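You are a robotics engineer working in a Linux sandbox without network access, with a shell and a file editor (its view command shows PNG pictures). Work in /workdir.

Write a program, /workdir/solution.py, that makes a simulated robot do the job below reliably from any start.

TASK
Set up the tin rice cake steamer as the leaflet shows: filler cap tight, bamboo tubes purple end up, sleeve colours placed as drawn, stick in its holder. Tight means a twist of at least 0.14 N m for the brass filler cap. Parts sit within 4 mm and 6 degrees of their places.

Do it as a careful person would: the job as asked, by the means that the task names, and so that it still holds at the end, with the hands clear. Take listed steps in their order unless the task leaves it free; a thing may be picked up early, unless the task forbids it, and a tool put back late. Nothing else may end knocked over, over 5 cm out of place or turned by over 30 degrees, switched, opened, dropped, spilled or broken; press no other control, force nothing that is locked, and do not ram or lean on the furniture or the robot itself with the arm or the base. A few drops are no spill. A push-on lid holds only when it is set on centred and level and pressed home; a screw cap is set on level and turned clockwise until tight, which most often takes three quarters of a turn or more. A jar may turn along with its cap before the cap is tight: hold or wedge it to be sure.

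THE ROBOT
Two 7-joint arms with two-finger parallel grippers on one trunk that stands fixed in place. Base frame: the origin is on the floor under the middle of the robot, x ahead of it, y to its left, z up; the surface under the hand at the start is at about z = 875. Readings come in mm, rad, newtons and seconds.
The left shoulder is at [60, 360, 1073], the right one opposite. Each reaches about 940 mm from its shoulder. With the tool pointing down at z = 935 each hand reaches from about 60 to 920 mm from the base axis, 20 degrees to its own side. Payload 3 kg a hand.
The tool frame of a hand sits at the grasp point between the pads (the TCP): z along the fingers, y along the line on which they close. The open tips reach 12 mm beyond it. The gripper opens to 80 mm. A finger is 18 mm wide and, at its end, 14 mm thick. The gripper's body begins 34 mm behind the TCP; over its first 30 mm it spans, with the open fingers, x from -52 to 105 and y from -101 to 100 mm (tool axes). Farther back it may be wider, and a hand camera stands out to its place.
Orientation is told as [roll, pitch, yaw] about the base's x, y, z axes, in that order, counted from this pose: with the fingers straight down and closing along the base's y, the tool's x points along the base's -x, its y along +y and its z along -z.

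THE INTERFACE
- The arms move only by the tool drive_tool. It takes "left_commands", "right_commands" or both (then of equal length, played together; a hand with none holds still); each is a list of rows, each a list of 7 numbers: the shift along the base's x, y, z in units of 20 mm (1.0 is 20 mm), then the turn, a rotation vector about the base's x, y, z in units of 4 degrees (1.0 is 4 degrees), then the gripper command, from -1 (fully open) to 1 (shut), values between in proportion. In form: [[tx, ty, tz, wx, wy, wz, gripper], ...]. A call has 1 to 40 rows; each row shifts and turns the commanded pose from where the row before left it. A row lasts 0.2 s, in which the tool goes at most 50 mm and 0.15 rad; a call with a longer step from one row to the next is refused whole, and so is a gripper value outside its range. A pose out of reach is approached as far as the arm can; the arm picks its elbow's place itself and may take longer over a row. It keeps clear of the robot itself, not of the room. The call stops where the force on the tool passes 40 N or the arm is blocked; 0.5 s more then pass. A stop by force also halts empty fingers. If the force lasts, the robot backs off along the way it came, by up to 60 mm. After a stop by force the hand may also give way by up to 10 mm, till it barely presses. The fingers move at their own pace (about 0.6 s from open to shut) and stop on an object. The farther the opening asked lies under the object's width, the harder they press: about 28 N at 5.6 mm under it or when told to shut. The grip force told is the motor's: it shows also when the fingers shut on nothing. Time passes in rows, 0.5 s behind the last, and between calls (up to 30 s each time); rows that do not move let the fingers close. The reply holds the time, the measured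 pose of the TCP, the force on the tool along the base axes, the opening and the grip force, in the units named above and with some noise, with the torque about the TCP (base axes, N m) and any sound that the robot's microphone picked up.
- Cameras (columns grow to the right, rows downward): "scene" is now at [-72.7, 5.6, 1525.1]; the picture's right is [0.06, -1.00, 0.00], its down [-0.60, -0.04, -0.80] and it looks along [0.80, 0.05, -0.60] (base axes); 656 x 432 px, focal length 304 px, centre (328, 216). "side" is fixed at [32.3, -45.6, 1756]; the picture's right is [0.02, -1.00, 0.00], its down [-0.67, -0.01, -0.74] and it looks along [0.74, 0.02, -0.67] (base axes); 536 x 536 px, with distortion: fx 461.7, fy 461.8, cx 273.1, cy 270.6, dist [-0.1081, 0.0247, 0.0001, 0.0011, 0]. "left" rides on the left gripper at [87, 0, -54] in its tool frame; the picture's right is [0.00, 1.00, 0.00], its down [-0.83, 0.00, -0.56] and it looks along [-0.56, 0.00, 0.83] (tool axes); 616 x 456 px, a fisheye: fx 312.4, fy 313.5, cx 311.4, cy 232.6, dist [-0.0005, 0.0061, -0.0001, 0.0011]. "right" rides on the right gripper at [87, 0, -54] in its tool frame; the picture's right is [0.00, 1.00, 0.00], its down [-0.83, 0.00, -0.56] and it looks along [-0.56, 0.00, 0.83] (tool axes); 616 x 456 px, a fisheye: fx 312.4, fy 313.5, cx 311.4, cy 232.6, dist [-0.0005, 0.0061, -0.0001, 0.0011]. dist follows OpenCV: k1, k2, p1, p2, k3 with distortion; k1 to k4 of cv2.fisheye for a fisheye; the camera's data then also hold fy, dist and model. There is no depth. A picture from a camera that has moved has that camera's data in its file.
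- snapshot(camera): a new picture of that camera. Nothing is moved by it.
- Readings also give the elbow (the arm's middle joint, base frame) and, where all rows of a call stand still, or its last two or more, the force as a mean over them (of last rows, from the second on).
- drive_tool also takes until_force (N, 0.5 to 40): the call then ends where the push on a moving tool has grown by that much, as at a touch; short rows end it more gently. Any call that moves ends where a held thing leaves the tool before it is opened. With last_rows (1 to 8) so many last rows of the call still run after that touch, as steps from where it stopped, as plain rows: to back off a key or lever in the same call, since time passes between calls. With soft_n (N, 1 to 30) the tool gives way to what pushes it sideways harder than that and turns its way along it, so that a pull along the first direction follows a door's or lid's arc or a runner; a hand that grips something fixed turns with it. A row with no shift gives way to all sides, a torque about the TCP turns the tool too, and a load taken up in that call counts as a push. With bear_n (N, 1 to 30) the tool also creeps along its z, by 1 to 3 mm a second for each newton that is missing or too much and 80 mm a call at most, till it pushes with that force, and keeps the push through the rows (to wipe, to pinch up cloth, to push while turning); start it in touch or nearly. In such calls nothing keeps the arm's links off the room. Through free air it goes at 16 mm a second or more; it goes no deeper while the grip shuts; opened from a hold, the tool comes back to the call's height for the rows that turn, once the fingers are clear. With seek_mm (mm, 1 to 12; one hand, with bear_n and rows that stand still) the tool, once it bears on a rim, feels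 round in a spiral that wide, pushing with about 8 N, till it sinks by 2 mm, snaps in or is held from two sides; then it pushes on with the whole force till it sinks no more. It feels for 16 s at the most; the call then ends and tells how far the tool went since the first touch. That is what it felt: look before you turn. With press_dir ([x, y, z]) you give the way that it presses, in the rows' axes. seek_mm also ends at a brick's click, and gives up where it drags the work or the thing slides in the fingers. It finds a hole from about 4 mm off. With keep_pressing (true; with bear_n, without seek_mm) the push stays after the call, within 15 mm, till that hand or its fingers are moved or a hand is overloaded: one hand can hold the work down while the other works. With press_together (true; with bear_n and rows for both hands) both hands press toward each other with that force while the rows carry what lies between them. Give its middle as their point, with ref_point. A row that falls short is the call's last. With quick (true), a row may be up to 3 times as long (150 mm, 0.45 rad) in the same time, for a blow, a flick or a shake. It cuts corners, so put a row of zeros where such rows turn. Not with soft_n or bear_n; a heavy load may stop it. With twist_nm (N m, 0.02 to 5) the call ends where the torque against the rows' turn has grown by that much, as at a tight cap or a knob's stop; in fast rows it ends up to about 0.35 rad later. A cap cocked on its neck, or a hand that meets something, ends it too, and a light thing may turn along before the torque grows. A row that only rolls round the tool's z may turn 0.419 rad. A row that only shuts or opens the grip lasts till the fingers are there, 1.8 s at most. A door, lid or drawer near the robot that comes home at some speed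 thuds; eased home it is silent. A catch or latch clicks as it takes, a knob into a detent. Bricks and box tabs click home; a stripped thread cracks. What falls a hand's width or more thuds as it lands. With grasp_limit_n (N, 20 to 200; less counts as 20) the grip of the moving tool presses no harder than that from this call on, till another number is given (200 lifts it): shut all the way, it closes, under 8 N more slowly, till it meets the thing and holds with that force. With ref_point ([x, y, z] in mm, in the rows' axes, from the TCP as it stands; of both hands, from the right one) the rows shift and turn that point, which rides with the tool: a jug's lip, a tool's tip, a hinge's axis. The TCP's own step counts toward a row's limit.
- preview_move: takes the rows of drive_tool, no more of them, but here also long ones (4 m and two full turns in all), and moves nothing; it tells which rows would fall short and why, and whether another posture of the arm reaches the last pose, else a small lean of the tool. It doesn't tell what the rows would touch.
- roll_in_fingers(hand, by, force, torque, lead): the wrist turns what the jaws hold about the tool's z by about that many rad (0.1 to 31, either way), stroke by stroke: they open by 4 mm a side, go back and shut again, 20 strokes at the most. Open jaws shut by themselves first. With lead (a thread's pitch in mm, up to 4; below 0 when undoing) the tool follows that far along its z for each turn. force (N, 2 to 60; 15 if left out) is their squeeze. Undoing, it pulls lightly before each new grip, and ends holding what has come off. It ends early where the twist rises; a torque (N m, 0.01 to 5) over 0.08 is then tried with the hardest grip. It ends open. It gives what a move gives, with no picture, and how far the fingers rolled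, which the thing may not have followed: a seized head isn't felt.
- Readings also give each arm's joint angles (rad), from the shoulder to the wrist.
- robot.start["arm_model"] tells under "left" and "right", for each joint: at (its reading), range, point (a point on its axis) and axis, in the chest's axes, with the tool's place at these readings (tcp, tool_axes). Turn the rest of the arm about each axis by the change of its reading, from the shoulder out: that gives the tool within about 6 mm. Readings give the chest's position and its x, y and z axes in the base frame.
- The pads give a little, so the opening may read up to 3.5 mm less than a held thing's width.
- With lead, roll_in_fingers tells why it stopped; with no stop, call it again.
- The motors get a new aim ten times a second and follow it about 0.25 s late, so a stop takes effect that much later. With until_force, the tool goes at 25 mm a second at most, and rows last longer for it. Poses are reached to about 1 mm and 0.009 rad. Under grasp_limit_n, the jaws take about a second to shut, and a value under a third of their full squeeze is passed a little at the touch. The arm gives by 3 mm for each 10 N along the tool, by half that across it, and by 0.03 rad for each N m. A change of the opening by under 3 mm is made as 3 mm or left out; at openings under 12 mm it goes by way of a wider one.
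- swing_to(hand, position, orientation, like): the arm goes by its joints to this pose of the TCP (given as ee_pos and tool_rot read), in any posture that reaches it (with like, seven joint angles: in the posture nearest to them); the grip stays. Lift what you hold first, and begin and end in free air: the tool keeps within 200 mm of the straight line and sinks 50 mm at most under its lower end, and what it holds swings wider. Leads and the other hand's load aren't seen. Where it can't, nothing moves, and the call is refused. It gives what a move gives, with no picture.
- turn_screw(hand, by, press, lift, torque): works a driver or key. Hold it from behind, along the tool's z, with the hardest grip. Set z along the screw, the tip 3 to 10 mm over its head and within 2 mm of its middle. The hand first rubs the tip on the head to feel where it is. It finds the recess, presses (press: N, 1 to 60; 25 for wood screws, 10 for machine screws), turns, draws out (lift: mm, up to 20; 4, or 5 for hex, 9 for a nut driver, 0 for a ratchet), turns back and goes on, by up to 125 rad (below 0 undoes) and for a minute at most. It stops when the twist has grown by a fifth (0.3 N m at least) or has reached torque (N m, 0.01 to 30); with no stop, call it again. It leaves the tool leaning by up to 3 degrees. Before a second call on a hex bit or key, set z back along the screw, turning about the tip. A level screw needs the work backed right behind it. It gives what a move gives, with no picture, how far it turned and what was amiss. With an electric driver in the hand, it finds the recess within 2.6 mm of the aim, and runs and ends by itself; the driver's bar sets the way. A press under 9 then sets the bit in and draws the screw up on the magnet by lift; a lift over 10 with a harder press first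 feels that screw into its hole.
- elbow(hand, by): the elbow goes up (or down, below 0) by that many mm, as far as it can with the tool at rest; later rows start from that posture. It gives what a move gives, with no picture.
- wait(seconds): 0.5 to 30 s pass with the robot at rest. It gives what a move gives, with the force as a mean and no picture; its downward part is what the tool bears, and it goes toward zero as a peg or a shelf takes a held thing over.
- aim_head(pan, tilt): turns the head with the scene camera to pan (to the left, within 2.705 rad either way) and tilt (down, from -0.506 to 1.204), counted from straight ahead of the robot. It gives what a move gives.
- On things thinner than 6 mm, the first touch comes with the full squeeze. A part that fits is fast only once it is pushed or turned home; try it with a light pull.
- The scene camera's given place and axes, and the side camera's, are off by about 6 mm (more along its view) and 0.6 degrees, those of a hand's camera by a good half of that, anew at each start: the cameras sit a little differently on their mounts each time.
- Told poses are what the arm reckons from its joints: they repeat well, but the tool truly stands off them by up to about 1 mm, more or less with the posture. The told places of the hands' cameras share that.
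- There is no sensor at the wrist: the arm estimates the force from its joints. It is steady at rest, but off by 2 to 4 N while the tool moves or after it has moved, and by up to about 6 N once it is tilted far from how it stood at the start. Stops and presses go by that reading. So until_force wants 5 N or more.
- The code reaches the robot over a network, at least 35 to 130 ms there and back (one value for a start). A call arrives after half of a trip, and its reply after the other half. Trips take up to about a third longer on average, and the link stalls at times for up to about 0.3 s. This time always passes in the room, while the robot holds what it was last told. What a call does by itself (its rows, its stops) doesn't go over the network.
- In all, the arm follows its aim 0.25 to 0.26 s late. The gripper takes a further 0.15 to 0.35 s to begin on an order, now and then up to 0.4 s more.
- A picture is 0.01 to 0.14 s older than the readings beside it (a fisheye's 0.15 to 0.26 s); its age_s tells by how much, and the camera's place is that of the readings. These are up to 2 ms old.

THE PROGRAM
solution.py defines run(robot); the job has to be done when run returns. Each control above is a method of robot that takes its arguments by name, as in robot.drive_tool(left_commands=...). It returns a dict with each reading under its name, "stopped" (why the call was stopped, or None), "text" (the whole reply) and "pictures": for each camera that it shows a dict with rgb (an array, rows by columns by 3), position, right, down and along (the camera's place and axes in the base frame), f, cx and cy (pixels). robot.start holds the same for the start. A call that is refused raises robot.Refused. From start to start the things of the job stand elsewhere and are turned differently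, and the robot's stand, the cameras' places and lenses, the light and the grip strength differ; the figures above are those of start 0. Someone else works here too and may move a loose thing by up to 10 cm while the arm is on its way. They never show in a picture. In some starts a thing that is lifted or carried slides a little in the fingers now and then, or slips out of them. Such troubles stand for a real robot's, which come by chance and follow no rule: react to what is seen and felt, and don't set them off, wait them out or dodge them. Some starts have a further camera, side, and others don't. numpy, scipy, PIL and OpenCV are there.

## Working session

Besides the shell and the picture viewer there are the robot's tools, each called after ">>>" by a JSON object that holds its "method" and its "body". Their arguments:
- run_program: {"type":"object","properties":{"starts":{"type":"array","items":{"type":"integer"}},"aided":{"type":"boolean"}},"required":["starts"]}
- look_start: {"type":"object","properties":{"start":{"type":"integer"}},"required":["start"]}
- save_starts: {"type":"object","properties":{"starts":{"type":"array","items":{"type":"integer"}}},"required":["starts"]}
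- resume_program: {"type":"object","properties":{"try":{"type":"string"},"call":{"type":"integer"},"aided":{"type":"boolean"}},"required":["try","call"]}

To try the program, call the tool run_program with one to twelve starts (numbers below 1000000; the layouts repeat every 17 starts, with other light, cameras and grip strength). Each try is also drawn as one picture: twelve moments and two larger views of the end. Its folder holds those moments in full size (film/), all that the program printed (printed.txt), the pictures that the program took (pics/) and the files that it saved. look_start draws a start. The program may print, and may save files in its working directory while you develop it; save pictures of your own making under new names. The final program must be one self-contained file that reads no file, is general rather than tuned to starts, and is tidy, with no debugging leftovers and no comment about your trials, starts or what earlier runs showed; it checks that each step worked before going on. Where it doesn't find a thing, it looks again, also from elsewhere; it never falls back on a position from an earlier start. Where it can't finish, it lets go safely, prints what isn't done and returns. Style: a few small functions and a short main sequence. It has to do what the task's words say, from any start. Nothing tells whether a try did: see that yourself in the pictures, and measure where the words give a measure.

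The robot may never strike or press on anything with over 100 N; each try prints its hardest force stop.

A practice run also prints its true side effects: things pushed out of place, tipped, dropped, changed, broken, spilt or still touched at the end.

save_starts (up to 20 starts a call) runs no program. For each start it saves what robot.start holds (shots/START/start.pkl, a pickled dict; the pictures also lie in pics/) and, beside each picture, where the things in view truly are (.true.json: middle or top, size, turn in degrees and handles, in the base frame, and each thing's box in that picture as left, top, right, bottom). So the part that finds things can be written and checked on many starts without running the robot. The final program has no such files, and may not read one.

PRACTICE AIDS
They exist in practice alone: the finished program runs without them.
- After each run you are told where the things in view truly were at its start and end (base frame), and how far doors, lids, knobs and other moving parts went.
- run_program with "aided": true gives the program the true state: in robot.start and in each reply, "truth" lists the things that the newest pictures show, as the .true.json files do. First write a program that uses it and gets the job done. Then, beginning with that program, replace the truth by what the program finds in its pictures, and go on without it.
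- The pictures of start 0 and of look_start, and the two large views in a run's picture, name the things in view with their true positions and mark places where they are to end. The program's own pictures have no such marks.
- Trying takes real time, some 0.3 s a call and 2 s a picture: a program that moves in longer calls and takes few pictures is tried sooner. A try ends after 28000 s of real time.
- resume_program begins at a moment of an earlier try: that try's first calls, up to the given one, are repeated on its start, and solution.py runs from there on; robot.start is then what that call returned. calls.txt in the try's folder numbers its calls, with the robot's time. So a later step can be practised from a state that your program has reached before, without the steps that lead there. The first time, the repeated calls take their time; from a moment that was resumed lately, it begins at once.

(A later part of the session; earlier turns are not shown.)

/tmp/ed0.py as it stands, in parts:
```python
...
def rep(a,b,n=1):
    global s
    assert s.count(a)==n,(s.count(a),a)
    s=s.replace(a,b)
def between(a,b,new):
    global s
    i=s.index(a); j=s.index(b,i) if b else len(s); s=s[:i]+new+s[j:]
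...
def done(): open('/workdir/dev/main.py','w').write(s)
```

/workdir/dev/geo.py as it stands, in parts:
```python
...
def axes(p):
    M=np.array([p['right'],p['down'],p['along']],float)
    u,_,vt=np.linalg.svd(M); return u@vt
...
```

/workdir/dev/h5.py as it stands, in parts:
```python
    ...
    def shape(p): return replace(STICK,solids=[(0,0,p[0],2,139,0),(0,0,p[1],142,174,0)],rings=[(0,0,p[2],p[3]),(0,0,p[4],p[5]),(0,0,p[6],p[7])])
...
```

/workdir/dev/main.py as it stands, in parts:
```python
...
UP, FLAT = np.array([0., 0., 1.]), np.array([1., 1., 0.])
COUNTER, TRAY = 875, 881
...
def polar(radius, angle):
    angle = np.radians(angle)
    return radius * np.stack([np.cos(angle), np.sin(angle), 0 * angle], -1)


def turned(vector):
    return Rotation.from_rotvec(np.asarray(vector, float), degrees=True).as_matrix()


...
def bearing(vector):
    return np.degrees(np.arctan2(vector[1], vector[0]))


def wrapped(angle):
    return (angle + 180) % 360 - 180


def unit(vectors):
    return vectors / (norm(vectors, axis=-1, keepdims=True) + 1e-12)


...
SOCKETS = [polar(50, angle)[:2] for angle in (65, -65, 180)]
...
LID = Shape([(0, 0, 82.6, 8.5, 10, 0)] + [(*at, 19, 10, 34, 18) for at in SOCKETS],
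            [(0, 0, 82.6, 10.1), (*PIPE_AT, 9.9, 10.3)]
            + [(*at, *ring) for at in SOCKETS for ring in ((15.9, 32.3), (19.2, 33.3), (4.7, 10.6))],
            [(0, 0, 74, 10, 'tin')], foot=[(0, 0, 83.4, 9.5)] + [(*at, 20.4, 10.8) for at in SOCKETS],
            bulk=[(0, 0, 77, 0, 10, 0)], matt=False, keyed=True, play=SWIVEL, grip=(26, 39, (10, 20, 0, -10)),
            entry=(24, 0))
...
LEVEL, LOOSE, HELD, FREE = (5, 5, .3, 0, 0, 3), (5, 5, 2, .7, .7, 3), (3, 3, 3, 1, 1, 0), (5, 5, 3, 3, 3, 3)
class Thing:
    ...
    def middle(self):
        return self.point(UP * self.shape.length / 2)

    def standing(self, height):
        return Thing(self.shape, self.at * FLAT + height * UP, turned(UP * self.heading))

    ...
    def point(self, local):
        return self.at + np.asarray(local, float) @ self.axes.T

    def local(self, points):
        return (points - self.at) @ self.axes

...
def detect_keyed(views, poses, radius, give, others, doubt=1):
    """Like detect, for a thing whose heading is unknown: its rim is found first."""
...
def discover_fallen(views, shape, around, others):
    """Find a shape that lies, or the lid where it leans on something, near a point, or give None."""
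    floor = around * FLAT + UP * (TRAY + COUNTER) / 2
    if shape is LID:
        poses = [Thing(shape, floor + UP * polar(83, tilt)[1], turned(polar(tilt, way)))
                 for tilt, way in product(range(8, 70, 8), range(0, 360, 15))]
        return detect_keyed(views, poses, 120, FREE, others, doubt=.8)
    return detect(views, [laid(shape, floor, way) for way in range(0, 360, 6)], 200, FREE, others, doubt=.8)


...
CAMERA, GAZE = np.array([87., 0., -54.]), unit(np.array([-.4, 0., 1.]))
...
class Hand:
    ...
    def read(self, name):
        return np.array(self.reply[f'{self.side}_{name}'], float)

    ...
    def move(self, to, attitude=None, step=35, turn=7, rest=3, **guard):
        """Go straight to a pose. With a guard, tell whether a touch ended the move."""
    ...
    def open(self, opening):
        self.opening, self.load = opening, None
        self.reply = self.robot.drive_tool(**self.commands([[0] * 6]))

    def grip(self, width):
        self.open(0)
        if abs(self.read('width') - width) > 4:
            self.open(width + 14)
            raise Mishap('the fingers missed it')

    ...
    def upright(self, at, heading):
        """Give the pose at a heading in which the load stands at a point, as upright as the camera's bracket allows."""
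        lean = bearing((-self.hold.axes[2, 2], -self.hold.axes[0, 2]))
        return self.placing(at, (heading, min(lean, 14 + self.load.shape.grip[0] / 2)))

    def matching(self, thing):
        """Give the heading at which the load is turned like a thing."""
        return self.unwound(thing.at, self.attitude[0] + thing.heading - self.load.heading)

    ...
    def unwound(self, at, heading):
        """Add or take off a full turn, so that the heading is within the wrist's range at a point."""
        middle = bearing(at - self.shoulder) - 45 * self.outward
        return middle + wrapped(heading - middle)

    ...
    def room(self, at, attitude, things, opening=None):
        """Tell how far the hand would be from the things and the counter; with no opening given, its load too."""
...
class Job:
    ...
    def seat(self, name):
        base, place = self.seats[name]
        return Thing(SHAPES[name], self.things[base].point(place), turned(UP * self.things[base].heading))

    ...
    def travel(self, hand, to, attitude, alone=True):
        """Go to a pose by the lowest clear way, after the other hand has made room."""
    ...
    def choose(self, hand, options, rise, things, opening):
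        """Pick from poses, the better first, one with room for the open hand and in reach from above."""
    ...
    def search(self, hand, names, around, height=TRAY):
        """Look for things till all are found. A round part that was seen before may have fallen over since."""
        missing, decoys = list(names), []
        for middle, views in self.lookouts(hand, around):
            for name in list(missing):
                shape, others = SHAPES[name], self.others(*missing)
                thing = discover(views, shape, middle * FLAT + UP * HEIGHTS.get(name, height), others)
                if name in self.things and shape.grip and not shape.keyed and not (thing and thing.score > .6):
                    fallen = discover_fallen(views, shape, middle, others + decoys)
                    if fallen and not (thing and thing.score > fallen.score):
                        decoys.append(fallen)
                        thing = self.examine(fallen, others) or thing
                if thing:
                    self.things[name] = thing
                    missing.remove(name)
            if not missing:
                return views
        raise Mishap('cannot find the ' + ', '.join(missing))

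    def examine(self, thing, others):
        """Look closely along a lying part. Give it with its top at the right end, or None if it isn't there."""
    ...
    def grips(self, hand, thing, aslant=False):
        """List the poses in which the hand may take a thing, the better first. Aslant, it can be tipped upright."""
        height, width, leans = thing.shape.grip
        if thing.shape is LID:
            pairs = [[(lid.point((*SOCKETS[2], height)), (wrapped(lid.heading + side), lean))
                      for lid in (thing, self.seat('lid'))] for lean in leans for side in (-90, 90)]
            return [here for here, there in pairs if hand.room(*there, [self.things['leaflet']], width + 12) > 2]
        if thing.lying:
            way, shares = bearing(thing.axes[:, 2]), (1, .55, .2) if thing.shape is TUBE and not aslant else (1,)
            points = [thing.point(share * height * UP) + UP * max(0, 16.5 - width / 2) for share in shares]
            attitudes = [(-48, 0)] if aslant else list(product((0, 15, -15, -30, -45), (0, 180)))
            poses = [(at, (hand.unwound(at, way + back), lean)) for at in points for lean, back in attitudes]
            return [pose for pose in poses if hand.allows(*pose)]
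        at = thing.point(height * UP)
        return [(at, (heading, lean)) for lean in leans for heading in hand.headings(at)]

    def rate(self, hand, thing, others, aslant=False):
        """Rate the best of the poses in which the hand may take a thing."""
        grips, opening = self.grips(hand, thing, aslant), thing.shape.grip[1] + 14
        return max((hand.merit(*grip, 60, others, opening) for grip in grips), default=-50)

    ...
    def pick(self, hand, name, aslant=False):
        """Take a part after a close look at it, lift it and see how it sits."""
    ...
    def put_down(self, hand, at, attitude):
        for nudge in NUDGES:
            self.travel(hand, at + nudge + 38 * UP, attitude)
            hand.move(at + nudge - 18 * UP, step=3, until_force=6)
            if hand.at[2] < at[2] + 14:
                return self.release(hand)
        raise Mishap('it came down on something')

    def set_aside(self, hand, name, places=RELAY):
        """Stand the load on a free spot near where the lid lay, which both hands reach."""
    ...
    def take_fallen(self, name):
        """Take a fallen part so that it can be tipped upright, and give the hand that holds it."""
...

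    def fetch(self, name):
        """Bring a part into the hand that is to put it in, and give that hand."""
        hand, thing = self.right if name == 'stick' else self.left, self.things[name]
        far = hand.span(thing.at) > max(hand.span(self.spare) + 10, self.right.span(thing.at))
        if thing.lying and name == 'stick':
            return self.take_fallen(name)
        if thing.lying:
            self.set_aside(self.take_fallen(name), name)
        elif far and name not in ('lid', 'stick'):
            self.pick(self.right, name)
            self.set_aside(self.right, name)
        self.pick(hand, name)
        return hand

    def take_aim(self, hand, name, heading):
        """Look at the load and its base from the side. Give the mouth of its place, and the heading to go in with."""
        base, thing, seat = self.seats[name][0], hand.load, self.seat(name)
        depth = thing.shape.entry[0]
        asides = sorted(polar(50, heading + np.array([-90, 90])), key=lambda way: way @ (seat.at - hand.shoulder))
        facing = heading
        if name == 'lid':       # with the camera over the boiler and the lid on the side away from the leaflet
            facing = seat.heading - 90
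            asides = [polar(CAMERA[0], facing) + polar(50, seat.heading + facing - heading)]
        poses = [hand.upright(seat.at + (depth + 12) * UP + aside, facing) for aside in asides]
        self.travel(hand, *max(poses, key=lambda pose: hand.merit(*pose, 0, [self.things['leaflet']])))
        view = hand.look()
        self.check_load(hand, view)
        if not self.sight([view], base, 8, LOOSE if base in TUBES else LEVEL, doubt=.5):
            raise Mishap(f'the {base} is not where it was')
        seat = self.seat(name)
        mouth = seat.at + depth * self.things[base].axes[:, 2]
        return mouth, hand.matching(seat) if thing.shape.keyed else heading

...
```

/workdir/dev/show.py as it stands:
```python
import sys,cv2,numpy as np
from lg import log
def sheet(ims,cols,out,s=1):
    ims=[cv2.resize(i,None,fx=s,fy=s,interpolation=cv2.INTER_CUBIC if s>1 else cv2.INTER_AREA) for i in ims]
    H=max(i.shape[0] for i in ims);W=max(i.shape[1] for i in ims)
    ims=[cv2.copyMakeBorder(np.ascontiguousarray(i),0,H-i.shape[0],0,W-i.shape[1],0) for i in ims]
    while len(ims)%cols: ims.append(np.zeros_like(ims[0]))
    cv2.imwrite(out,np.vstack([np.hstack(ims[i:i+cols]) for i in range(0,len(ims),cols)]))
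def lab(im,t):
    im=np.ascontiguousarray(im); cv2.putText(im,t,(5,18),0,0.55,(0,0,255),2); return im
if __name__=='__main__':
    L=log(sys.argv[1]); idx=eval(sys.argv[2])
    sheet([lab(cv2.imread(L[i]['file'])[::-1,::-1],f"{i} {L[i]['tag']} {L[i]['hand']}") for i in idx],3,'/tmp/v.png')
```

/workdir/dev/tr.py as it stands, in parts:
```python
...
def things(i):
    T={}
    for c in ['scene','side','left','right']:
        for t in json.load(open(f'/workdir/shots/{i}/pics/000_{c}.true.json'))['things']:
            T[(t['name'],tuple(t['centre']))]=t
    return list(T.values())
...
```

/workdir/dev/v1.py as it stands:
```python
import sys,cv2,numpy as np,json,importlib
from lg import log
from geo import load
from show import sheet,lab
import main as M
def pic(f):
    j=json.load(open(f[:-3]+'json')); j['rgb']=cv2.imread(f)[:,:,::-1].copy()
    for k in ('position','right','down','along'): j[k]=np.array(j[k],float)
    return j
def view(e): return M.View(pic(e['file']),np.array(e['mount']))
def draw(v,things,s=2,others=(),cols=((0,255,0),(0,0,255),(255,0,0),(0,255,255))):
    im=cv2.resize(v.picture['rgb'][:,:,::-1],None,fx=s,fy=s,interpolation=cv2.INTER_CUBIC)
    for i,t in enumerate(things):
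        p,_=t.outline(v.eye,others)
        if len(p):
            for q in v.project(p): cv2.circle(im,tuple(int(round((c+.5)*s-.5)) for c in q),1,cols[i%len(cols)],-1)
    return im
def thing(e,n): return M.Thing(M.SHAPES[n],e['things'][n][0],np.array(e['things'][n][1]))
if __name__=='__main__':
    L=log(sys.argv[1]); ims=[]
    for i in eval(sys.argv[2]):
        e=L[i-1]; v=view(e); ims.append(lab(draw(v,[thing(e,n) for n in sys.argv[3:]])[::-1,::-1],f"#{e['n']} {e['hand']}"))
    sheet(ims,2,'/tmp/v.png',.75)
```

```bash
cd /workdir; cat dev/x_lid.py; echo ------; cat dev/k1.py; echo ------; cat dev/tail.py; echo -----; cat dev/ed0.py; cat dev/sum
```

```text
# ---- dev: let go of the lid on its way to the boiler
_aim = Job.take_aim
_lid = dict(done=False)
def take_aim(self, hand, name, heading):
    if not _lid['done']:
        _lid['done'] = True; rng = np.random.default_rng(int(abs(self.robot.start['left_ee_pos'][0]) * 10) + SEED)
        seat = self.seat(name); share = rng.uniform(*SHARES)
        to, att = hand.upright(seat.at + 36 * UP + polar(87, heading) + polar(50, seat.heading), heading)
        hand.move(hand.at * FLAT + to[2] * UP, step=25)
        hand.move(hand.at + share * (to - hand.at), hand.attitude + share * (np.array(att) - hand.attitude))
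        thing = hand.load; hand.open(80); thing.lost = True
        self.robot.wait(seconds=2); _D['truth'] = self.robot.snapshot(camera='left').get('truth', [])
        print('  DROPPED', round(share, 2), thing.at, [(t['centre'], t['tilt'], t['yaw']) for t in _D['truth'] if 'nozzle' in t['name'] or 'boiler' in t['name']])
        raise Mishap('dropped on purpose')
    return _aim(self, hand, name, heading)
Job.take_aim = take_aim
_steps = steps
def steps(job): return list(_steps(job))[:3]
TRIES = 4
------
import sys,time,numpy as np
from v1 import *
from multiprocessing import Pool
def one(run):
    L=log(run); E=[e for e in L if 'lookouts' in e['caller'] and e['n']>12][:2]; views=[view(e) for e in E]
    t=[t for t in E[0]['truth'] if 'nozzle' in t['name']][0]; lid=thing(E[0],'lid')
    others=[thing(E[0],n) for n in E[0]['things'] if n not in('lid','rack')]
    t0=time.time(); f=M.discover_fallen(views,M.LID,lid.at,others); t1=time.time()
    g=M.discover(views,M.LID,lid.at*M.FLAT+M.TRAY*M.UP,others)
    print(run,t['centre'],t['tilt'],t['yaw']+90,'|',f and (round(f.score,2),(f.point((0,0,17))-t['centre']).round(1),round(f.tilt,1),round(f.heading)),f'{t1-t0:.0f}s flat',g and round(g.score,2),flush=True)
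    return lab(draw(views[0],[f] if f else [])[::-1,::-1],run)
if __name__=='__main__':
    with Pool(2) as p: ims=p.map(one,sys.argv[1:])
    sheet(ims,3,'/tmp/v.png',.5)
------


# ---- dev logging
import sys, time, json, pickle, traceback
np.set_printoptions(precision=1, suppress=True, linewidth=200)
_D = dict(truth=[], n=0, job=None, looks=[])
_HALF = {'lid': 17, 'cap': 16, 'tube': 75, 'sleeve': 35, 'stick': 87.5}
def _kind(shape):
    for n, s in SHAPES.items():
        if s is shape: return n.split()[-1]
    return 'rim'
def _err(thing):
    k = _kind(thing.shape); T = [t for t in _D['truth'] if k in t['name']]
    if not T or k not in (*_HALF, 'boiler'): return ''
    mid = thing.point(UP * _HALF.get(k, 60)); t = min(T, key=lambda t: norm(mid - t['centre']))
    return f"ERR {mid - t['centre']} tt {t['tilt']}" + (f" dyaw {wrapped(thing.heading - (t['yaw'] or 0) - 90):.1f}" if thing.shape.keyed else '')
_look = Hand.look
def look(self):
    r = self.robot.snapshot(camera=self.side); _D['truth'] = r.get('truth', []); _D['n'] += 1
    v = View(r['pictures'][self.side], self.mount); v.n = _D['n']
    _D['looks'].append(dict(n=v.n, hand=self.side, cam=list(map(float, v.picture['position'])), mount=self.mount.tolist(), tcp=self.at.tolist(), att=self.attitude.tolist(), caller=[f.name for f in traceback.extract_stack()[-5:-1]],
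        things={n: (t.at.tolist(), t.axes.tolist()) for n, t in _D['job'].things.items()}, truth=[{k: t.get(k) for k in ('name', 'centre', 'yaw', 'tilt', 'foot_top_z')} for t in _D['truth']]))
    json.dump(_D['looks'], open('log.json', 'w'))
    return v
Hand.look = look
_detect = detect
def detect(views, poses, radius, give, others=(), doubt=1):
    shape = poses[0].shape; least = shape.least * doubt; t0 = time.process_time(); around = poses[0].at
    thing = _detect(views, poses, radius, give, others, -9)
    score = thing.score if thing else 0
    print(f"   SEE {_kind(shape)} #{views[0].n} {_D['job'] and [h.side for h in (_D['job'].left, _D['job'].right) if h.mount is views[0].mount][0]} r{radius} {score:.2f}{'' if score >= least else ' LOW'} by {sys._getframe(2).f_code.co_name}", thing and f"{thing.at} d{thing.at - around if radius < 30 else ''} tilt {thing.tilt:.1f} {_err(thing)}", f'{time.process_time() - t0:.1f}s')
    return thing if score >= least else None
_move = Hand.move
def move(self, to, attitude=None, **k):
    try: return _move(self, to, attitude, **k)
    finally:
        st = self.reply['stopped']
        if any(w in self.reply['text'].lower() for w in ('thud', 'crack', 'click', 'sound', 'hear')): print('   SOUND', [l for l in self.reply['text'].split('\n') if any(w in l.lower() for w in ('thud', 'crack', 'click', 'sound', 'hear'))])
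        if st or 'out of reach' in self.reply['text'] or norm(self.read('ee_pos') - to) > 1.6:
            print('   STOP' if st else '   SHORT', self.side, sys._getframe(1).f_code.co_name, self.read('ee_pos'), 'to', np.array(to), self.attitude, 'F', self.read('ft_force'), 'w', self.read('width'), (st or '')[:45], '' if st else self.reply[self.side + '_joint angles'])
Hand.move = move
def reaches(self, high, low, attitude):
    rows = self.plan(high, np.array(attitude, float), 80, 15) + [[*(low - high) / 20, 0, 0, 0]]
    text = self.robot.preview_move(**self.commands(rows))['text']
    if 'fall short' in text: print('   PREVIEW', self.side, low, np.array(attitude), text[text.index('('):][:110])
    return 'fall short' not in text
Hand.reaches = reaches
_relax = Hand.relax
def relax(self):
    j = self.reply[self.side + '_joint angles']; _relax(self)
    if abs(j - self.posture)[[0, 2]].sum() > 1.2: print('   POSTURE', self.side, j[:3], self.reply[self.side + '_joint angles'][:3], self.at, self.attitude)
Hand.relax = relax
def _wrap(name, after):
    f = getattr(Job, name)
    def g(self, *a, **k):
        try: r = f(self, *a, **k)
        except Mishap as m: print(f'  MISHAP {name}: {m}'); raise
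        after(self, r, *a); return r
    setattr(Job, name, g)
_wrap('check_load', lambda j, r, h, v: print(f"   LOAD {_kind(h.load.shape)} #{v.n} {h.side} {v.likeness(h.load)[0]:.2f} tcp in thing {h.load.local(h.at) @ turned(UP * (h.attitude[0] - h.load.heading))} tilt {h.load.tilt:.1f} w {h.read('width')}", _err(h.load)))
_wrap('choose', lambda j, r, h, o, rise, things, op: print('   CHOOSE', h.side, r[0], np.array(r[1]), f'room {h.room(*r, things, op):.1f} stretch {h.stretch(r[0] + rise * UP, r[1]):.0f}'))
_wrap('calibrate', lambda j, r, h: print('   MOUNT', h.side, h.mount * [1, 1, 1, 10, 10, 10], j.things['lid'].at, _err(j.things['lid'])))
_wrap('twist', lambda j, r: print(f'   TORQUE {r:.2f}', j.left.attitude))
_wrap('read_leaflet', lambda j, r: print('   COLOURS', [(n, s[0]) for n, s in j.seats.items() if 'sleeve' in n]))
_attempt = Job.attempt
def attempt(self, title, *a):
    _D['job'] = self; print('STEP', title, max(h.reply['clock'] for h in (self.left, self.right)), f'cpu {time.process_time():.0f}'); return _attempt(self, title, *a)
Job.attempt = attempt
_run = run
def run(robot):
    out = sys.stdout; sys.stdout = open('out.txt', 'w', buffering=1)
    try: _run(robot)
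    except Exception: traceback.print_exc(file=sys.stdout)
    sys.stdout = out; lines = [l.strip() for l in open('out.txt')]
    print([l[:70] for l in lines if l[:4] in ('put ', 'tigh', 'find', 'read', 'Not ', 'The ', 'Whil')][-6:], lines[-1][:100])
-----
s=open('/workdir/dev/main.py').read()
def rep(a,b,n=1):
    global s
    assert s.count(a)==n,(s.count(a),a)
    s=s.replace(a,b)
def between(a,b,new):
    global s
    i=s.index(a); j=s.index(b,i) if b else len(s); s=s[:i]+new+s[j:]
import atexit,sys
def done(): open('/workdir/dev/main.py','w').write(s)
#!/bin/sh
# dev/sum RUN : mishaps per start
for d in /workdir/runs/$1_*; do echo "== $(basename $d) lidtries $(sed -n '/STEP put on the lid/,/STEP put on the cap/p' $d/out.txt | grep -c 'STOP left insert') inserts $(grep -c 'LOAD' $d/out.txt) torque $(grep TORQUE $d/out.txt | awk '{printf "%s ", $2}')"; grep -v "^ \|^STEP" $d/out.txt | cut -c1-110 | uniq -c | head -${2:-8}; done
```

```bash
cd /workdir; grep DROPPED runs/052_*/out.txt | cut -c1-260; dev/sum 052 6; time dev/py dev/k1.py 052_start{84..91}
```

```text
runs/052_start84/out.txt:  DROPPED 0.9 [ 751.6  134.6 1009.1] [([703.0, 236.0, 935.0], 0, -87.0), ([785.0, 73.0, 912.0], 10, -80.0)]
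runs/052_start85/out.txt:  DROPPED 0.34 [ 757.3   52.2 1009. ] [([735.0, 253.0, 935.0], 0, -95.0), ([758.0, 51.0, 902.0], 3, -67.0)]
runs/052_start86/out.txt:  DROPPED 0.36 [ 763.2   53.8 1008.9] [([737.0, 242.0, 935.0], 0, -86.0), ([761.0, 58.0, 902.0], 3, -66.0)]
runs/052_start87/out.txt:  DROPPED 0.99 [ 710.8  150.  1009. ] [([662.0, 239.0, 935.0], 0, -90.0), ([726.0, 144.0, 953.0], 62, -109.0)]
runs/052_start88/out.txt:  DROPPED 0.7 [ 780.3   57.3 1009. ] [([738.0, 192.0, 935.0], 0, -85.0), ([782.0, 19.0, 935.0], 33, -77.0)]
runs/052_start89/out.txt:  DROPPED 0.82 [ 722.1   77.4 1009.1] [([670.0, 188.0, 935.0], 0, -83.0), ([730.0, 20.0, 935.0], 32, -70.0)]
runs/052_start90/out.txt:  DROPPED 0.59 [ 730.8   92.  1009. ] [([696.0, 241.0, 935.0], 0, -87.0), ([731.0, 78.0, 938.0], 36, -75.0)]
runs/052_start91/out.txt:  DROPPED 0.89 [ 705.9  144.5 1009. ] [([657.0, 251.0, 935.0], 0, -91.0), ([731.0, 89.0, 904.0], 0, -83.0)]
== 052_start84 lidtries 0 inserts 1 torque 
      1 put on the lid: dropped on purpose
      1 While searching: the left hand cannot look there
      1 put on the lid: cannot find the lid
      1 While searching: the left hand cannot look there
      1 put on the lid: cannot find the lid
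      1 While searching: the left hand cannot look there
== 052_start85 lidtries 1 inserts 3 torque 
      1 put on the lid: dropped on purpose
      1 The steamer is set up.
== 052_start86 lidtries 0 inserts 3 torque 
      1 put on the lid: dropped on purpose
      1 put on the lid: it has slid too far in the fingers
      1 put on the lid: it is no longer there
      1 put on the lid: it has slid too far in the fingers
      1 While putting it back: it came down on something
      1 Not done: put on the lid, and all that follows it.
== 052_start87 lidtries 0 inserts 1 torque 
      1 put on the lid: dropped on purpose
      3 put on the lid: cannot find the lid
      1 Not done: put on the lid, and all that follows it.
== 052_start88 lidtries 0 inserts 1 torque 
      1 put on the lid: dropped on purpose
      2 While searching: the left hand cannot look there
      1 put on the lid: cannot find the lid
      2 While searching: the left hand cannot look there
      1 put on the lid: cannot find the lid
      2 While searching: the left hand cannot look there
== 052_start89 lidtries 0 inserts 1 torque 
      1 put on the lid: dropped on purpose
      1 While searching: the left hand cannot look there
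      1 put on the lid: cannot find the lid
      1 While searching: the left hand cannot look there
      1 put on the lid: cannot find the lid
      1 While searching: the left hand cannot look there
== 052_start90 lidtries 0 inserts 1 torque 
      1 put on the lid: dropped on purpose
      1 While searching: the left hand cannot look there
      1 put on the lid: cannot find the lid
      1 While searching: the left hand cannot look there
      1 put on the lid: cannot find the lid
      1 While searching: the left hand cannot look there
== 052_start91 lidtries 1 inserts 3 torque 
      1 put on the lid: dropped on purpose
      1 The steamer is set up.
052_start85 [758.0, 51.0, 902.0] 3 23.0 | (np.float64(0.57), array([ 42. , -72.8,  48.5]), np.float64(47.6), -139) 27s flat 0.57
052_start84 [785.0, 73.0, 912.0] 10 10.0 | (np.float64(0.62), array([ 1.3, -0.3,  0. ]), np.float64(9.9), 10) 28s flat None
052_start86 [761.0, 58.0, 902.0] 3 24.0 | (np.float64(0.59), array([0.2, 0.5, 0.4]), np.float64(3.5), 24) 28s flat 0.59
052_start87 [726.0, 144.0, 953.0] 62 -19.0 | (np.float64(0.57), array([  27.5, -115.1,    2. ]), np.float64(59.4), -162) 29s flat None
052_start88 [782.0, 19.0, 935.0] 33 13.0 | (np.float64(0.64), array([ 0.9, -0.4,  0.1]), np.float64(33.1), 13) 28s flat None
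052_start89 [730.0, 20.0, 935.0] 32 20.0 | (np.float64(0.65), array([-0.7,  0.1,  0.2]), np.float64(32.6), 20) 28s flat None
052_start90 [731.0, 78.0, 938.0] 36 15.0 | (np.float64(0.59), array([1. , 0.7, 0.5]), np.float64(36.4), 12) 29s flat None
052_start91 [731.0, 89.0, 904.0] 0 7.0 | (np.float64(0.51), array([ 51.8, 138.6,  53.2]), np.float64(54.0), -109) 28s flat 0.59
real	2m4.699s
user	4m2.534s
sys	0m0.285s
```

View /tmp/v.png

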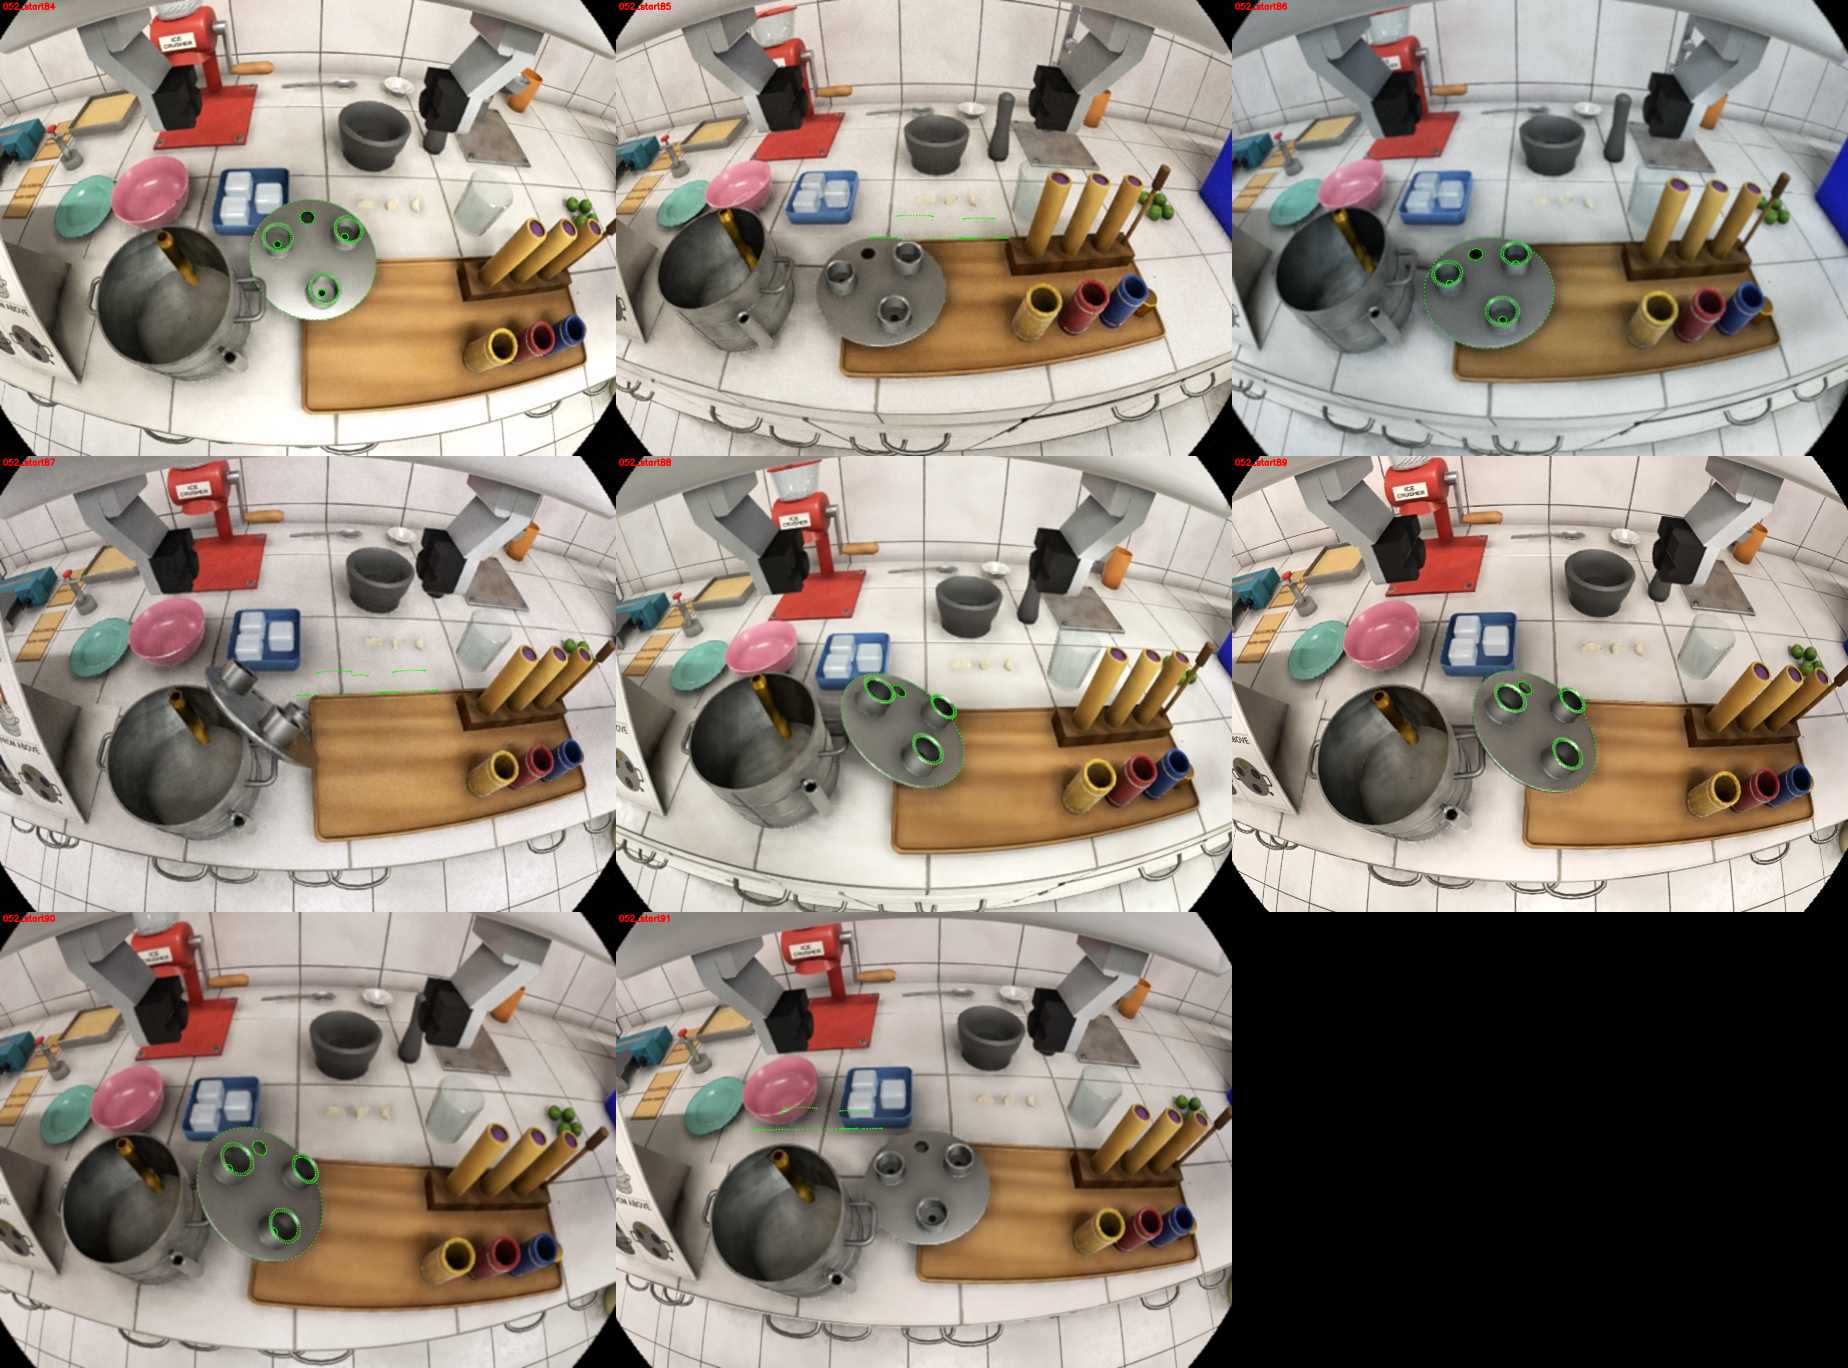

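```bash
cd /workdir; sed -n '/DROPPED/,$p' runs/052_start86/out.txt | grep -v "SEE \(tube\|sleeve\|cap\|stick\|boiler\)" | cut -c1-200 | head -50; for d in runs/04[24]_*; do sed -n '/STEP put on the lid/,$p' $d/out.txt | grep -m1 CHOOSE; done | awk '{print}' | cut -c1-100 | sort | head -30
```

```text
  DROPPED 0.36 [ 763.2   53.8 1008.9] [([737.0, 242.0, 935.0], 0, -86.0), ([761.0, 58.0, 902.0], 3, -66.0)]
put on the lid: dropped on purpose
   SEE rim #22 left r300 0.67 by search [762.3  58.8 881.8] d tilt 0.4  1.0s
   SEE lid #22 left r3 0.59 by search [762.3  58.8 883.4] d[-0.1 -0.1  1.6] tilt 1.2 ERR [ 1.2  0.4 -1.6] tt 3 dyaw -0.2 1.7s
   CHOOSE left [716.4  38.1 908.7] [113.8  10. ] room 20.3 stretch 681
   SEE lid #24 left r14 0.70 by sight [761.1  60.6 884.8] d[-1.1  1.9  1.4] tilt 2.9 ERR [ 0.1  1.8 -0.2] tt 3 dyaw -0.2 0.0s
   SEE lid #24 left r14 0.41 LOW by sight [763.5  62.8 883.7] d[1.2 4.  0.3] tilt 1.4 ERR [ 2.4  4.4 -1.3] tt 3 dyaw -4.4 0.0s
   SEE lid #24 left r14 0.39 LOW by sight [759.9  63.4 884.9] d[-2.4  4.7  1.5] tilt 1.7 ERR [-1.4  5.  -0.1] tt 3 dyaw 4.7 0.0s
   SHORT left pick [715.1  39.  952.7] to [715.3  39.2 954.6] [113.2   9.9] F [-1.4 -3.3 -5.4] w 39.0  [1.127, 1.232, -1.309, 1.11, 0.998, 1.578, 2.061]
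   LOAD lid #25 left 0.59 tcp in thing [-1.6 50.8 25.4] tilt 2.6 w 39.0 ERR [ 0.   1.8 -0.4] tt 3 dyaw -0.8
   CHOOSE left [687.4 238.6 998.2] [92.9  7.3] room 109.6 stretch 583
   SHORT left travel [ 744.2  157.4 1035.9] to [ 743.2  157.5 1034.2] [-86.9   7.5] F [-0.5 -1.6 -4.5] w 39.0  [0.944, 0.775, -1.004, 1.381, 0.787, 1.342, -1.623]
  MISHAP check_load: it has slid too far in the fingers
put on the lid: it has slid too far in the fingers
   STOP left put_down [717.2  37.5 912.5] to [716.4  38.5 886.5] [113.9   9.8] F [-0.8 -2.2 -2.9] w 39.0 stopped in row 13 (left hand): the force on t 
   POSTURE left [1.585, 0.915, -2.143] [0.202, -0.326, -0.208] [ 519.9  380.2 1210.5] [-0.3  0.1]
   SEE lid #29 right r8 0.58 by sight [761.4  49.4 892.9] d[ -0.6 -10.3  -0. ] tilt 1.9 ERR [-2.5 -5.2  6.9] tt 4 dyaw 0.9 0.0s
   SEE lid #29 right r8 0.58 by sight [761.3  49.2 892.9] d[ -0.7 -10.4  -0. ] tilt 1.9 ERR [-2.5 -5.3  6.9] tt 4 dyaw 0.3 0.0s
   SEE lid #29 right r8 0.57 by sight [761.7  49.6 893. ] d[ -0.3 -10.1   0. ] tilt 1.9 ERR [-2.1 -4.9  6.9] tt 4 dyaw 1.7 0.0s
   CHOOSE left [716.5  38.6 918.7] [113.9  10. ] room 30.4 stretch 683
   SEE lid #30 left r14 0.40 LOW by sight [761.9  50.2 892.8] d[-0.1 -9.4 -0.2] tilt 1.9 ERR [-1.9 -4.3  6.8] tt 4 dyaw 2.1 0.0s
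   SEE lid #30 left r14 0.36 LOW by sight [760.2  54.2 892.5] d[-1.8 -5.4 -0.4] tilt 1.8 ERR [-3.8 -0.3  6.5] tt 4 dyaw -3.2 0.0s
   SEE lid #30 left r14 0.26 LOW by sight [760.3  54.6 892.9] d[-1.7 -5.1 -0.1] tilt 1.5 ERR [-3.5  0.1  6.9] tt 4 dyaw 8.0 0.0s
put on the lid: it is no longer there
   SHORT left clear_hands [ 716.    37.7 1021.6] to [ 716.5   38.6 1023.7] [113.5  10.2] F [-0.2 -2.6 -3.7] w 65.0  [1.077, 1.248, -1.477, 0.958, 1.096, 1.766, 2.073]
   SHORT left travel [ 735.   256.2 1172. ] to [ 733.7  255.2 1171.6] [-69.9  -0.3] F [-0.8 -0.9 -3.2] w 79.8  [0.897, 0.742, -1.237, 1.185, 0.689, 1.644, -1.395]
   POSTURE left [1.646, 0.838, -2.152] [0.201, -0.325, -0.209] [ 519.7  380.2 1210.2] [0. 0.]
   SEE rim #34 left r300 0.59 by search [765.2  54.8 881.4] d tilt 0.2  1.0s
   SEE lid #34 left r3 0.57 by search [765.3  54.8 884.6] d[0.1 0.1 3.2] tilt 1.5 ERR [ 1.   0.5 -1.4] tt 4 dyaw -0.7 1.6s
   CHOOSE left [718.2  36.2 909.4] [111.3  10. ] room 21.0 stretch 682
   SEE lid #36 left r14 0.68 by sight [764.2  56.7 885.9] d[-1.1  1.8  1.3] tilt 3.7 ERR [-0.3  1.6 -0.1] tt 4 dyaw -0.3 0.0s
   SEE lid #36 left r14 0.36 LOW by sight [766.6  57.6 885.7] d[1.4 2.7 1.1] tilt 1.9 ERR [ 2.3  3.1 -0.3] tt 4 dyaw -5.0 0.0s
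   SEE lid #36 left r14 0.45 by sight [764.3  56.4 885.9] d[-1.   1.6  1.3] tilt 2.9 ERR [-0.1  1.7 -0.1] tt 4 dyaw 3.5 0.0s
   LOAD lid #37 left 0.38 tcp in thing [-1.3 50.  25.9] tilt 3.2 w 39.0 ERR [0.1 1.8 3. ] tt 1 dyaw -0.3
   CHOOSE left [687.5 238.5 997.5] [93.3  7.1] room 109.1 stretch 583
  MISHAP check_load: it has slid too far in the fingers
put on the lid: it has slid too far in the fingers
   STOP left put_down [717.1  38.5 942.4] to [717.   39.4 891.3] [111.8  10.3] F [-0.2 -3.1 -3.1] w 38.7 stopped in row 4 (left hand): the force on th 
   STOP left put_down [719.   39.7 942.1] to [718.8  39.4 891.3] [111.9  10. ] F [-1.1 -3.4 -3.4] w 38.7 stopped in row 4 (left hand): the force on th 
   STOP left put_down [715.1  39.3 942.4] to [715.2  39.4 891.3] [111.3   9.8] F [-1.6 -1.9 -2.4] w 38.7 stopped in row 5 (left hand): the force on th 
   STOP left put_down [717.1  40.8 942.3] to [717.   41.2 891.3] [111.8  10. ] F [-1.6 -3.2 -3.8] w 38.7 stopped in row 4 (left hand): the force on th 
   STOP left put_down [717.   37.7 941.8] to [717.   37.6 891.3] [111.6   9.7] F [-0.4 -1.8 -4.9] w 38.7 stopped in row 5 (left hand): the force on th 
While putting it back: it came down on something
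Not done: put on the lid, and all that follows it.
   POSTURE left [2.019, 0.538, -2.293] [0.206, -0.328, -0.211] [ 519.9  380.3 1209.5] [0.1 0.2]
   CHOOSE left [ 688.5 -135.7  907. ] [-57.1  10. ] room 18.6 stretch 685
   CHOOSE left [ 688.8 -134.2  907. ] [-57.1  10. ] room 18.6 stretch 684
   CHOOSE left [637.  -90.3 907. ] [-55.9  10. ] room 18.6 stretch 617
   CHOOSE left [638.6   8.7 906.9] [-53.8  10. ] room 18.6 stretch 563
   CHOOSE left [640.3 -36.5 907. ] [-56.6  10. ] room 18.6 stretch 589
   CHOOSE left [641.8 -96.2 907. ] [-51.7  10. ] room 18.6 stretch 623
   CHOOSE left [642.6 -94.7 907. ] [-51.5  10. ] room 18.6 stretch 623
   CHOOSE left [644.2 -80.  907. ] [-56.9  10. ] room 18.6 stretch 616
   CHOOSE left [645.  -80.3 907. ] [-56.8  10. ] room 18.7 stretch 617
   CHOOSE left [645.1 -89.4 907. ] [-57.8  10. ] room 18.6 stretch 623
   CHOOSE left [645.2 -89.3 907. ] [-57.8  10. ] room 18.6 stretch 623
   CHOOSE left [647.4 -37.5 907. ] [-52.9  10. ] room 18.6 stretch 594
   CHOOSE left [648.6 -90.2 907.1] [-54.9  10. ] room 18.7 stretch 626
   CHOOSE left [648.7 -41.9 907. ] [-54.6  10. ] room 18.6 stretch 598
   CHOOSE left [649.  -40.5 907. ] [-55.5  10. ] room 18.6 stretch 598
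   CHOOSE left [649.7 -41.3 907. ] [-54.5  10. ] room 18.6 stretch 599
   CHOOSE left [650.  -90.7 907. ] [-54.7  10. ] room 18.6 stretch 627
   CHOOSE left [654.6 -87.7 907. ] [-53.5  10. ] room 18.6 stretch 629
   CHOOSE left [655.1 -30.3 907. ] [-59.2  10. ] room 18.6 stretch 599
   CHOOSE left [656.2 -30.6 907. ] [-58.7  10. ] room 18.6 stretch 600
   CHOOSE left [699.  -91.2 907.1] [-55.  10.] room 18.7 stretch 667
   CHOOSE left [701.7 -35.7 907. ] [-53.7  10. ] room 18.7 stretch 639
   CHOOSE left [703.8 -36.  907. ] [-53.1  10. ] room 18.6 stretch 641
```

```bash
cd /workdir; cat dev/v1.py; sed -n 1,60p dev/mc2.py
```

```text
import sys,cv2,numpy as np,json,importlib
from lg import log
from geo import load
from show import sheet,lab
import main as M
def pic(f):
    j=json.load(open(f[:-3]+'json')); j['rgb']=cv2.imread(f)[:,:,::-1].copy()
    for k in ('position','right','down','along'): j[k]=np.array(j[k],float)
    return j
def view(e): return M.View(pic(e['file']),np.array(e['mount']))
def draw(v,things,s=2,others=(),cols=((0,255,0),(0,0,255),(255,0,0),(0,255,255))):
    im=cv2.resize(v.picture['rgb'][:,:,::-1],None,fx=s,fy=s,interpolation=cv2.INTER_CUBIC)
    for i,t in enumerate(things):
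        p,_=t.outline(v.eye,others)
        if len(p):
            for q in v.project(p): cv2.circle(im,tuple(int(round((c+.5)*s-.5)) for c in q),1,cols[i%len(cols)],-1)
    return im
def thing(e,n): return M.Thing(M.SHAPES[n],e['things'][n][0],np.array(e['things'][n][1]))
if __name__=='__main__':
    L=log(sys.argv[1]); ims=[]
    for i in eval(sys.argv[2]):
        e=L[i-1]; v=view(e); ims.append(lab(draw(v,[thing(e,n) for n in sys.argv[3:]])[::-1,::-1],f"#{e['n']} {e['hand']}"))
    sheet(ims,2,'/tmp/v.png',.75)
"""Geometry-only Monte Carlo: the mover shifts the boiler; which step fails?"""
import sys,numpy as np,collections,io,contextlib
import mc
from mc import *
STATE=dict(job=None)
def move(self,to,attitude=None,**k):
    j=STATE['job']; att=self.attitude if attitude is None else np.array(attitude,float); to=np.array(to,float)
    who=sys._getframe(1).f_code.co_name
    if who=='travel': who=sys._getframe(2).f_code.co_name
    if j and 'until_force' in k and who=='insert': to=to+9*UP*(not self.load.shape.entry[1])
    if j:
        for s in (.5,1):
            a=self.attitude+s*(att-self.attitude); p=self.at+s*(to-self.at)
            if s<1 and norm(to-self.at)>40: continue
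            if self.stretch(p,a)>719: raise Mishap(f'REACH {who} {self.side}')
            if self.room(p,a,[j.things['leaflet']],self.opening or 30)<-3: raise Mishap(f'HIT {who} {self.side}')
        rel=(att[0]-bearing(to-self.shoulder))*self.outward
        if not -209<rel<119: raise Mishap(f'WRIST {who}')
    mc.move(self,to,att)
    return who=='insert' and 'until_force' in k or 'twist_nm' in k
Hand.move=move
Hand.reaches=lambda s,h,l,a: max(s.stretch(h,a),s.stretch(l,a))<716 and -209<(a[0]-bearing(l-s.shoulder))*s.outward<119
def travel(s,h,to,att,alone=True): h.move(to,att)
Job.travel=travel
Job.twist=lambda s:1
def in_place(s,name): s.inspect(); return True
Job.in_place=in_place; Job.refresh=lambda s:None
Job.sight=lambda *a,**k:True
def one(seed):
    rng=np.random.default_rng(seed); k=int(rng.choice(list(LAY))); STATE['job']=None; j=world(k)
    T=LAY[k]; j.fitted=[]
    for n in ('pipe','holder'): del j.things[n]
    for n in ('lid','boiler'): j.things[n]=Thing(SHAPES[n],T[n][0],np.array(T[n][1]))
    b=j.things['boiler']; at0=b.at.copy()
    pts=np.vstack([(x,y,z)+polar(r,np.arange(0,360,20)) for x,y,r,lo,hi,_ in (*BOILER.solids,*BOILER.bulk) for z in (lo,hi)])
    for _ in range(500):
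        d=polar(rng.uniform(50,100),rng.uniform(0,360)); b.at=at0+d
        l=j.tray.local(b.point(polar(80,np.arange(0,360,10))))
        if not ((abs(l[:,0])<100)&(abs(l[:,1])<220)).any() and j.things['leaflet'].local(b.point(pts))[:,1].max()<-59+14: break
    STATE['job']=j
    for hand in (j.left,j.right): mc.move(hand,hand.home,(0,0))
    try:
        for title,f,*a in list(steps(j))[2:]:
            with contextlib.redirect_stdout(io.StringIO()): f(*a)
    except Mishap as m: return f'{title}: {m}',seed,k,d[:2].round().tolist(),b.at[:2].round().tolist()
    return 'ok',seed,k,d[:2].round().tolist(),b.at[:2].round().tolist()
if __name__=='__main__':
    F=collections.defaultdict(list)
    with Pool(2) as p:
        for r in p.imap_unordered(one,range(int(sys.argv[1]))): F[r[0]].append(r[1:])
    for k,v in F.items(): print(k,len(v),[(s,tuple(map(int,d)),int(a[0])) for s,_,d,a in v[:10]])
```

```bash
cd /workdir; cp dev/main.py tmp/main_pre_restore.py; dev/py - <<'E'
exec(open('/workdir/dev/ed0.py').read())
rep("""        return detect_keyed(views, poses, 120, FREE, others, doubt=.8)
""","""        poses = [pose for pose in poses if all(unit(pose.local(view.eye))[2] > .45 for view in views)]
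        return detect_keyed(views, poses, 120, FREE, others)
""")
rep('''        """Look for things till all are found. A round part that was seen before may have fallen over since."""''',
    '''        """Look for things till all are found. A loose part that was seen before may have fallen over since."""''')
rep("""if name in self.things and shape.grip and not shape.keyed and not (thing and thing.score > .6):""",
    """if name in self.things and shape.grip and name not in self.fitted and not (thing and thing.score > .6):""")
rep("""                        thing = self.examine(fallen, others) or thing
""","""                        thing = fallen if shape is LID else self.examine(fallen, others) or thing
""")
between("""        if thing.shape is LID:
            pairs""","""        if thing.lying:
            way,""","""        if thing.shape is LID:
            return self.socket_grips(hand, thing) if aslant else self.front_grips(hand, thing)
""")
rep('''    def rate(self, hand, thing''','''    def front_grips(self, hand, lid):
        """List the grips on the lid's front socket in which the hand will clear the leaflet when it puts the lid on."""
        height, width, leans = LID.grip
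        pairs = [[(pose.point((*SOCKETS[2], height)), (wrapped(pose.heading - 90), lean))
                  for pose in (lid, self.seat('lid'))] for lean in leans]
        return [here for here, there in pairs if hand.room(*there, [self.things['leaflet']], width + 12) > 2]

    def socket_grips(self, hand, lid):
        """List the grips on any socket, however the lid leans. The fingers close about in line with the lid's middle."""
        (height, _, leans), grips = LID.grip, []
        for askew, lean, socket, side in product((0, -10, 10, -20, 20, -30, 30), leans, SOCKETS, (90, -90)):
            at, heading = lid.point((*socket, height)), bearing(lid.axes @ (*socket, 0)) + side + askew
            ahead, across, up = lid.axes[:, 2] @ turned(UP * heading)
            if abs(across) < .08:
                grips.append((at, (hand.unwound(at, heading), lean - bearing((up, ahead)))))
        return grips

    def rate(self, hand, thing''')
rep('''    def fetch(self, name):''','''    def restore_lid(self):
        """Lay the lid flat on its first spot again, turned so that the left hand can take it."""
        lid, others = self.things['lid'], self.others('lid')
        hand = max((self.right, self.left), key=lambda hand: self.rate(hand, lid, others, aslant=True))
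        self.pick(hand, 'lid', aslant=True)
        hand.move(hand.at + (self.spare - lid.at) * FLAT / 2, step=15)      # out from under the boiler's handle
        stances = [hand.upright(self.spare, hand.matching(self.things['boiler']) + turn) for turn in (25, 10, 40, -5)]
        self.put_down(hand, *self.choose(hand, stances, 50, others, LID.grip[1] + 12))
        self.things['lid'] = self.things['lid'].standing(TRAY)

    def fetch(self, name):''')
rep("""        if thing.lying:
            self.set_aside(self.take_fallen(name), name)
""","""        if name == 'lid' and norm(thing.at - self.spare) > 20:
            self.restore_lid()
        elif thing.lying:
            self.set_aside(self.take_fallen(name), name)
""")
between("""        facing = heading
""","""        self.travel(hand, *max(poses""","""        if name == 'lid':       # with the camera over the boiler's middle
            asides = [polar(CAMERA[0], heading) + polar(50, seat.heading)]
        poses = [hand.upright(seat.at + (depth + 12) * UP + aside, heading) for aside in asides]
""")
done()
E
awk 'length>120' dev/main.py; (time dev/py dev/k1.py 052_start{84..91}) 2>&1 | cut -c1-170; for k in lid cap tube sleeve stick; do echo $k $(cat runs/04[2-9]_*/out.txt runs/050_*/out.txt| grep "LOAD $k" | awk '{print $5}' | sort -n | head -6); done
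```

```text
        """List the grips on any socket, however the lid leans. The fingers close about in line with the lid's middle."""
052_start85 [758.0, 51.0, 902.0] 3 23.0 | (np.float64(0.58), array([ 1.8, -0.2, -0.2]), np.float64(3.2), 23) 20s flat 0.57
052_start84 [785.0, 73.0, 912.0] 10 10.0 | (np.float64(0.62), array([ 1.3, -0.3,  0. ]), np.float64(9.9), 10) 22s flat None
052_start86 [761.0, 58.0, 902.0] 3 24.0 | (np.float64(0.59), array([0.2, 0.5, 0.4]), np.float64(3.5), 24) 21s flat 0.59
052_start87 [726.0, 144.0, 953.0] 62 -19.0 | None 22s flat None
052_start88 [782.0, 19.0, 935.0] 33 13.0 | (np.float64(0.64), array([ 0.9, -0.4,  0.1]), np.float64(33.1), 13) 20s flat None
052_start89 [730.0, 20.0, 935.0] 32 20.0 | (np.float64(0.65), array([-0.7,  0.1,  0.2]), np.float64(32.6), 20) 22s flat None
052_start90 [731.0, 78.0, 938.0] 36 15.0 | (np.float64(0.59), array([1. , 0.7, 0.5]), np.float64(36.4), 12) 22s flat None
052_start91 [731.0, 89.0, 904.0] 0 7.0 | None 22s flat 0.59

real	1m39.503s
user	3m9.291s
sys	0m0.278s
lid 0.49 0.51 0.51 0.52 0.52 0.52
cap 0.43 0.46 0.47 0.51 0.52 0.53
tube 0.38 0.55 0.58 0.59 0.60 0.62
sleeve 0.59 0.59 0.60 0.60 0.60 0.60
stick 0.60 0.60 0.60 0.60 0.61 0.61
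```

```bash
cd /workdir; dev/py - <<'E'
exec(open('/workdir/dev/ed0.py').read())
rep('''"""List the grips on any socket, however the lid leans. The fingers close about in line with the lid's middle."""''',
    '''"""List the grips on any socket, however the lid leans. The fingers close in line with the lid's middle."""''')
done()
E
(cat dev/main.py dev/tail.py; echo "SEED, SHARES = 0, (.2, 1)"; cat dev/x_lid.py) > solution.py; python3 -m py_compile solution.py && echo ok
```

```text
ok
```

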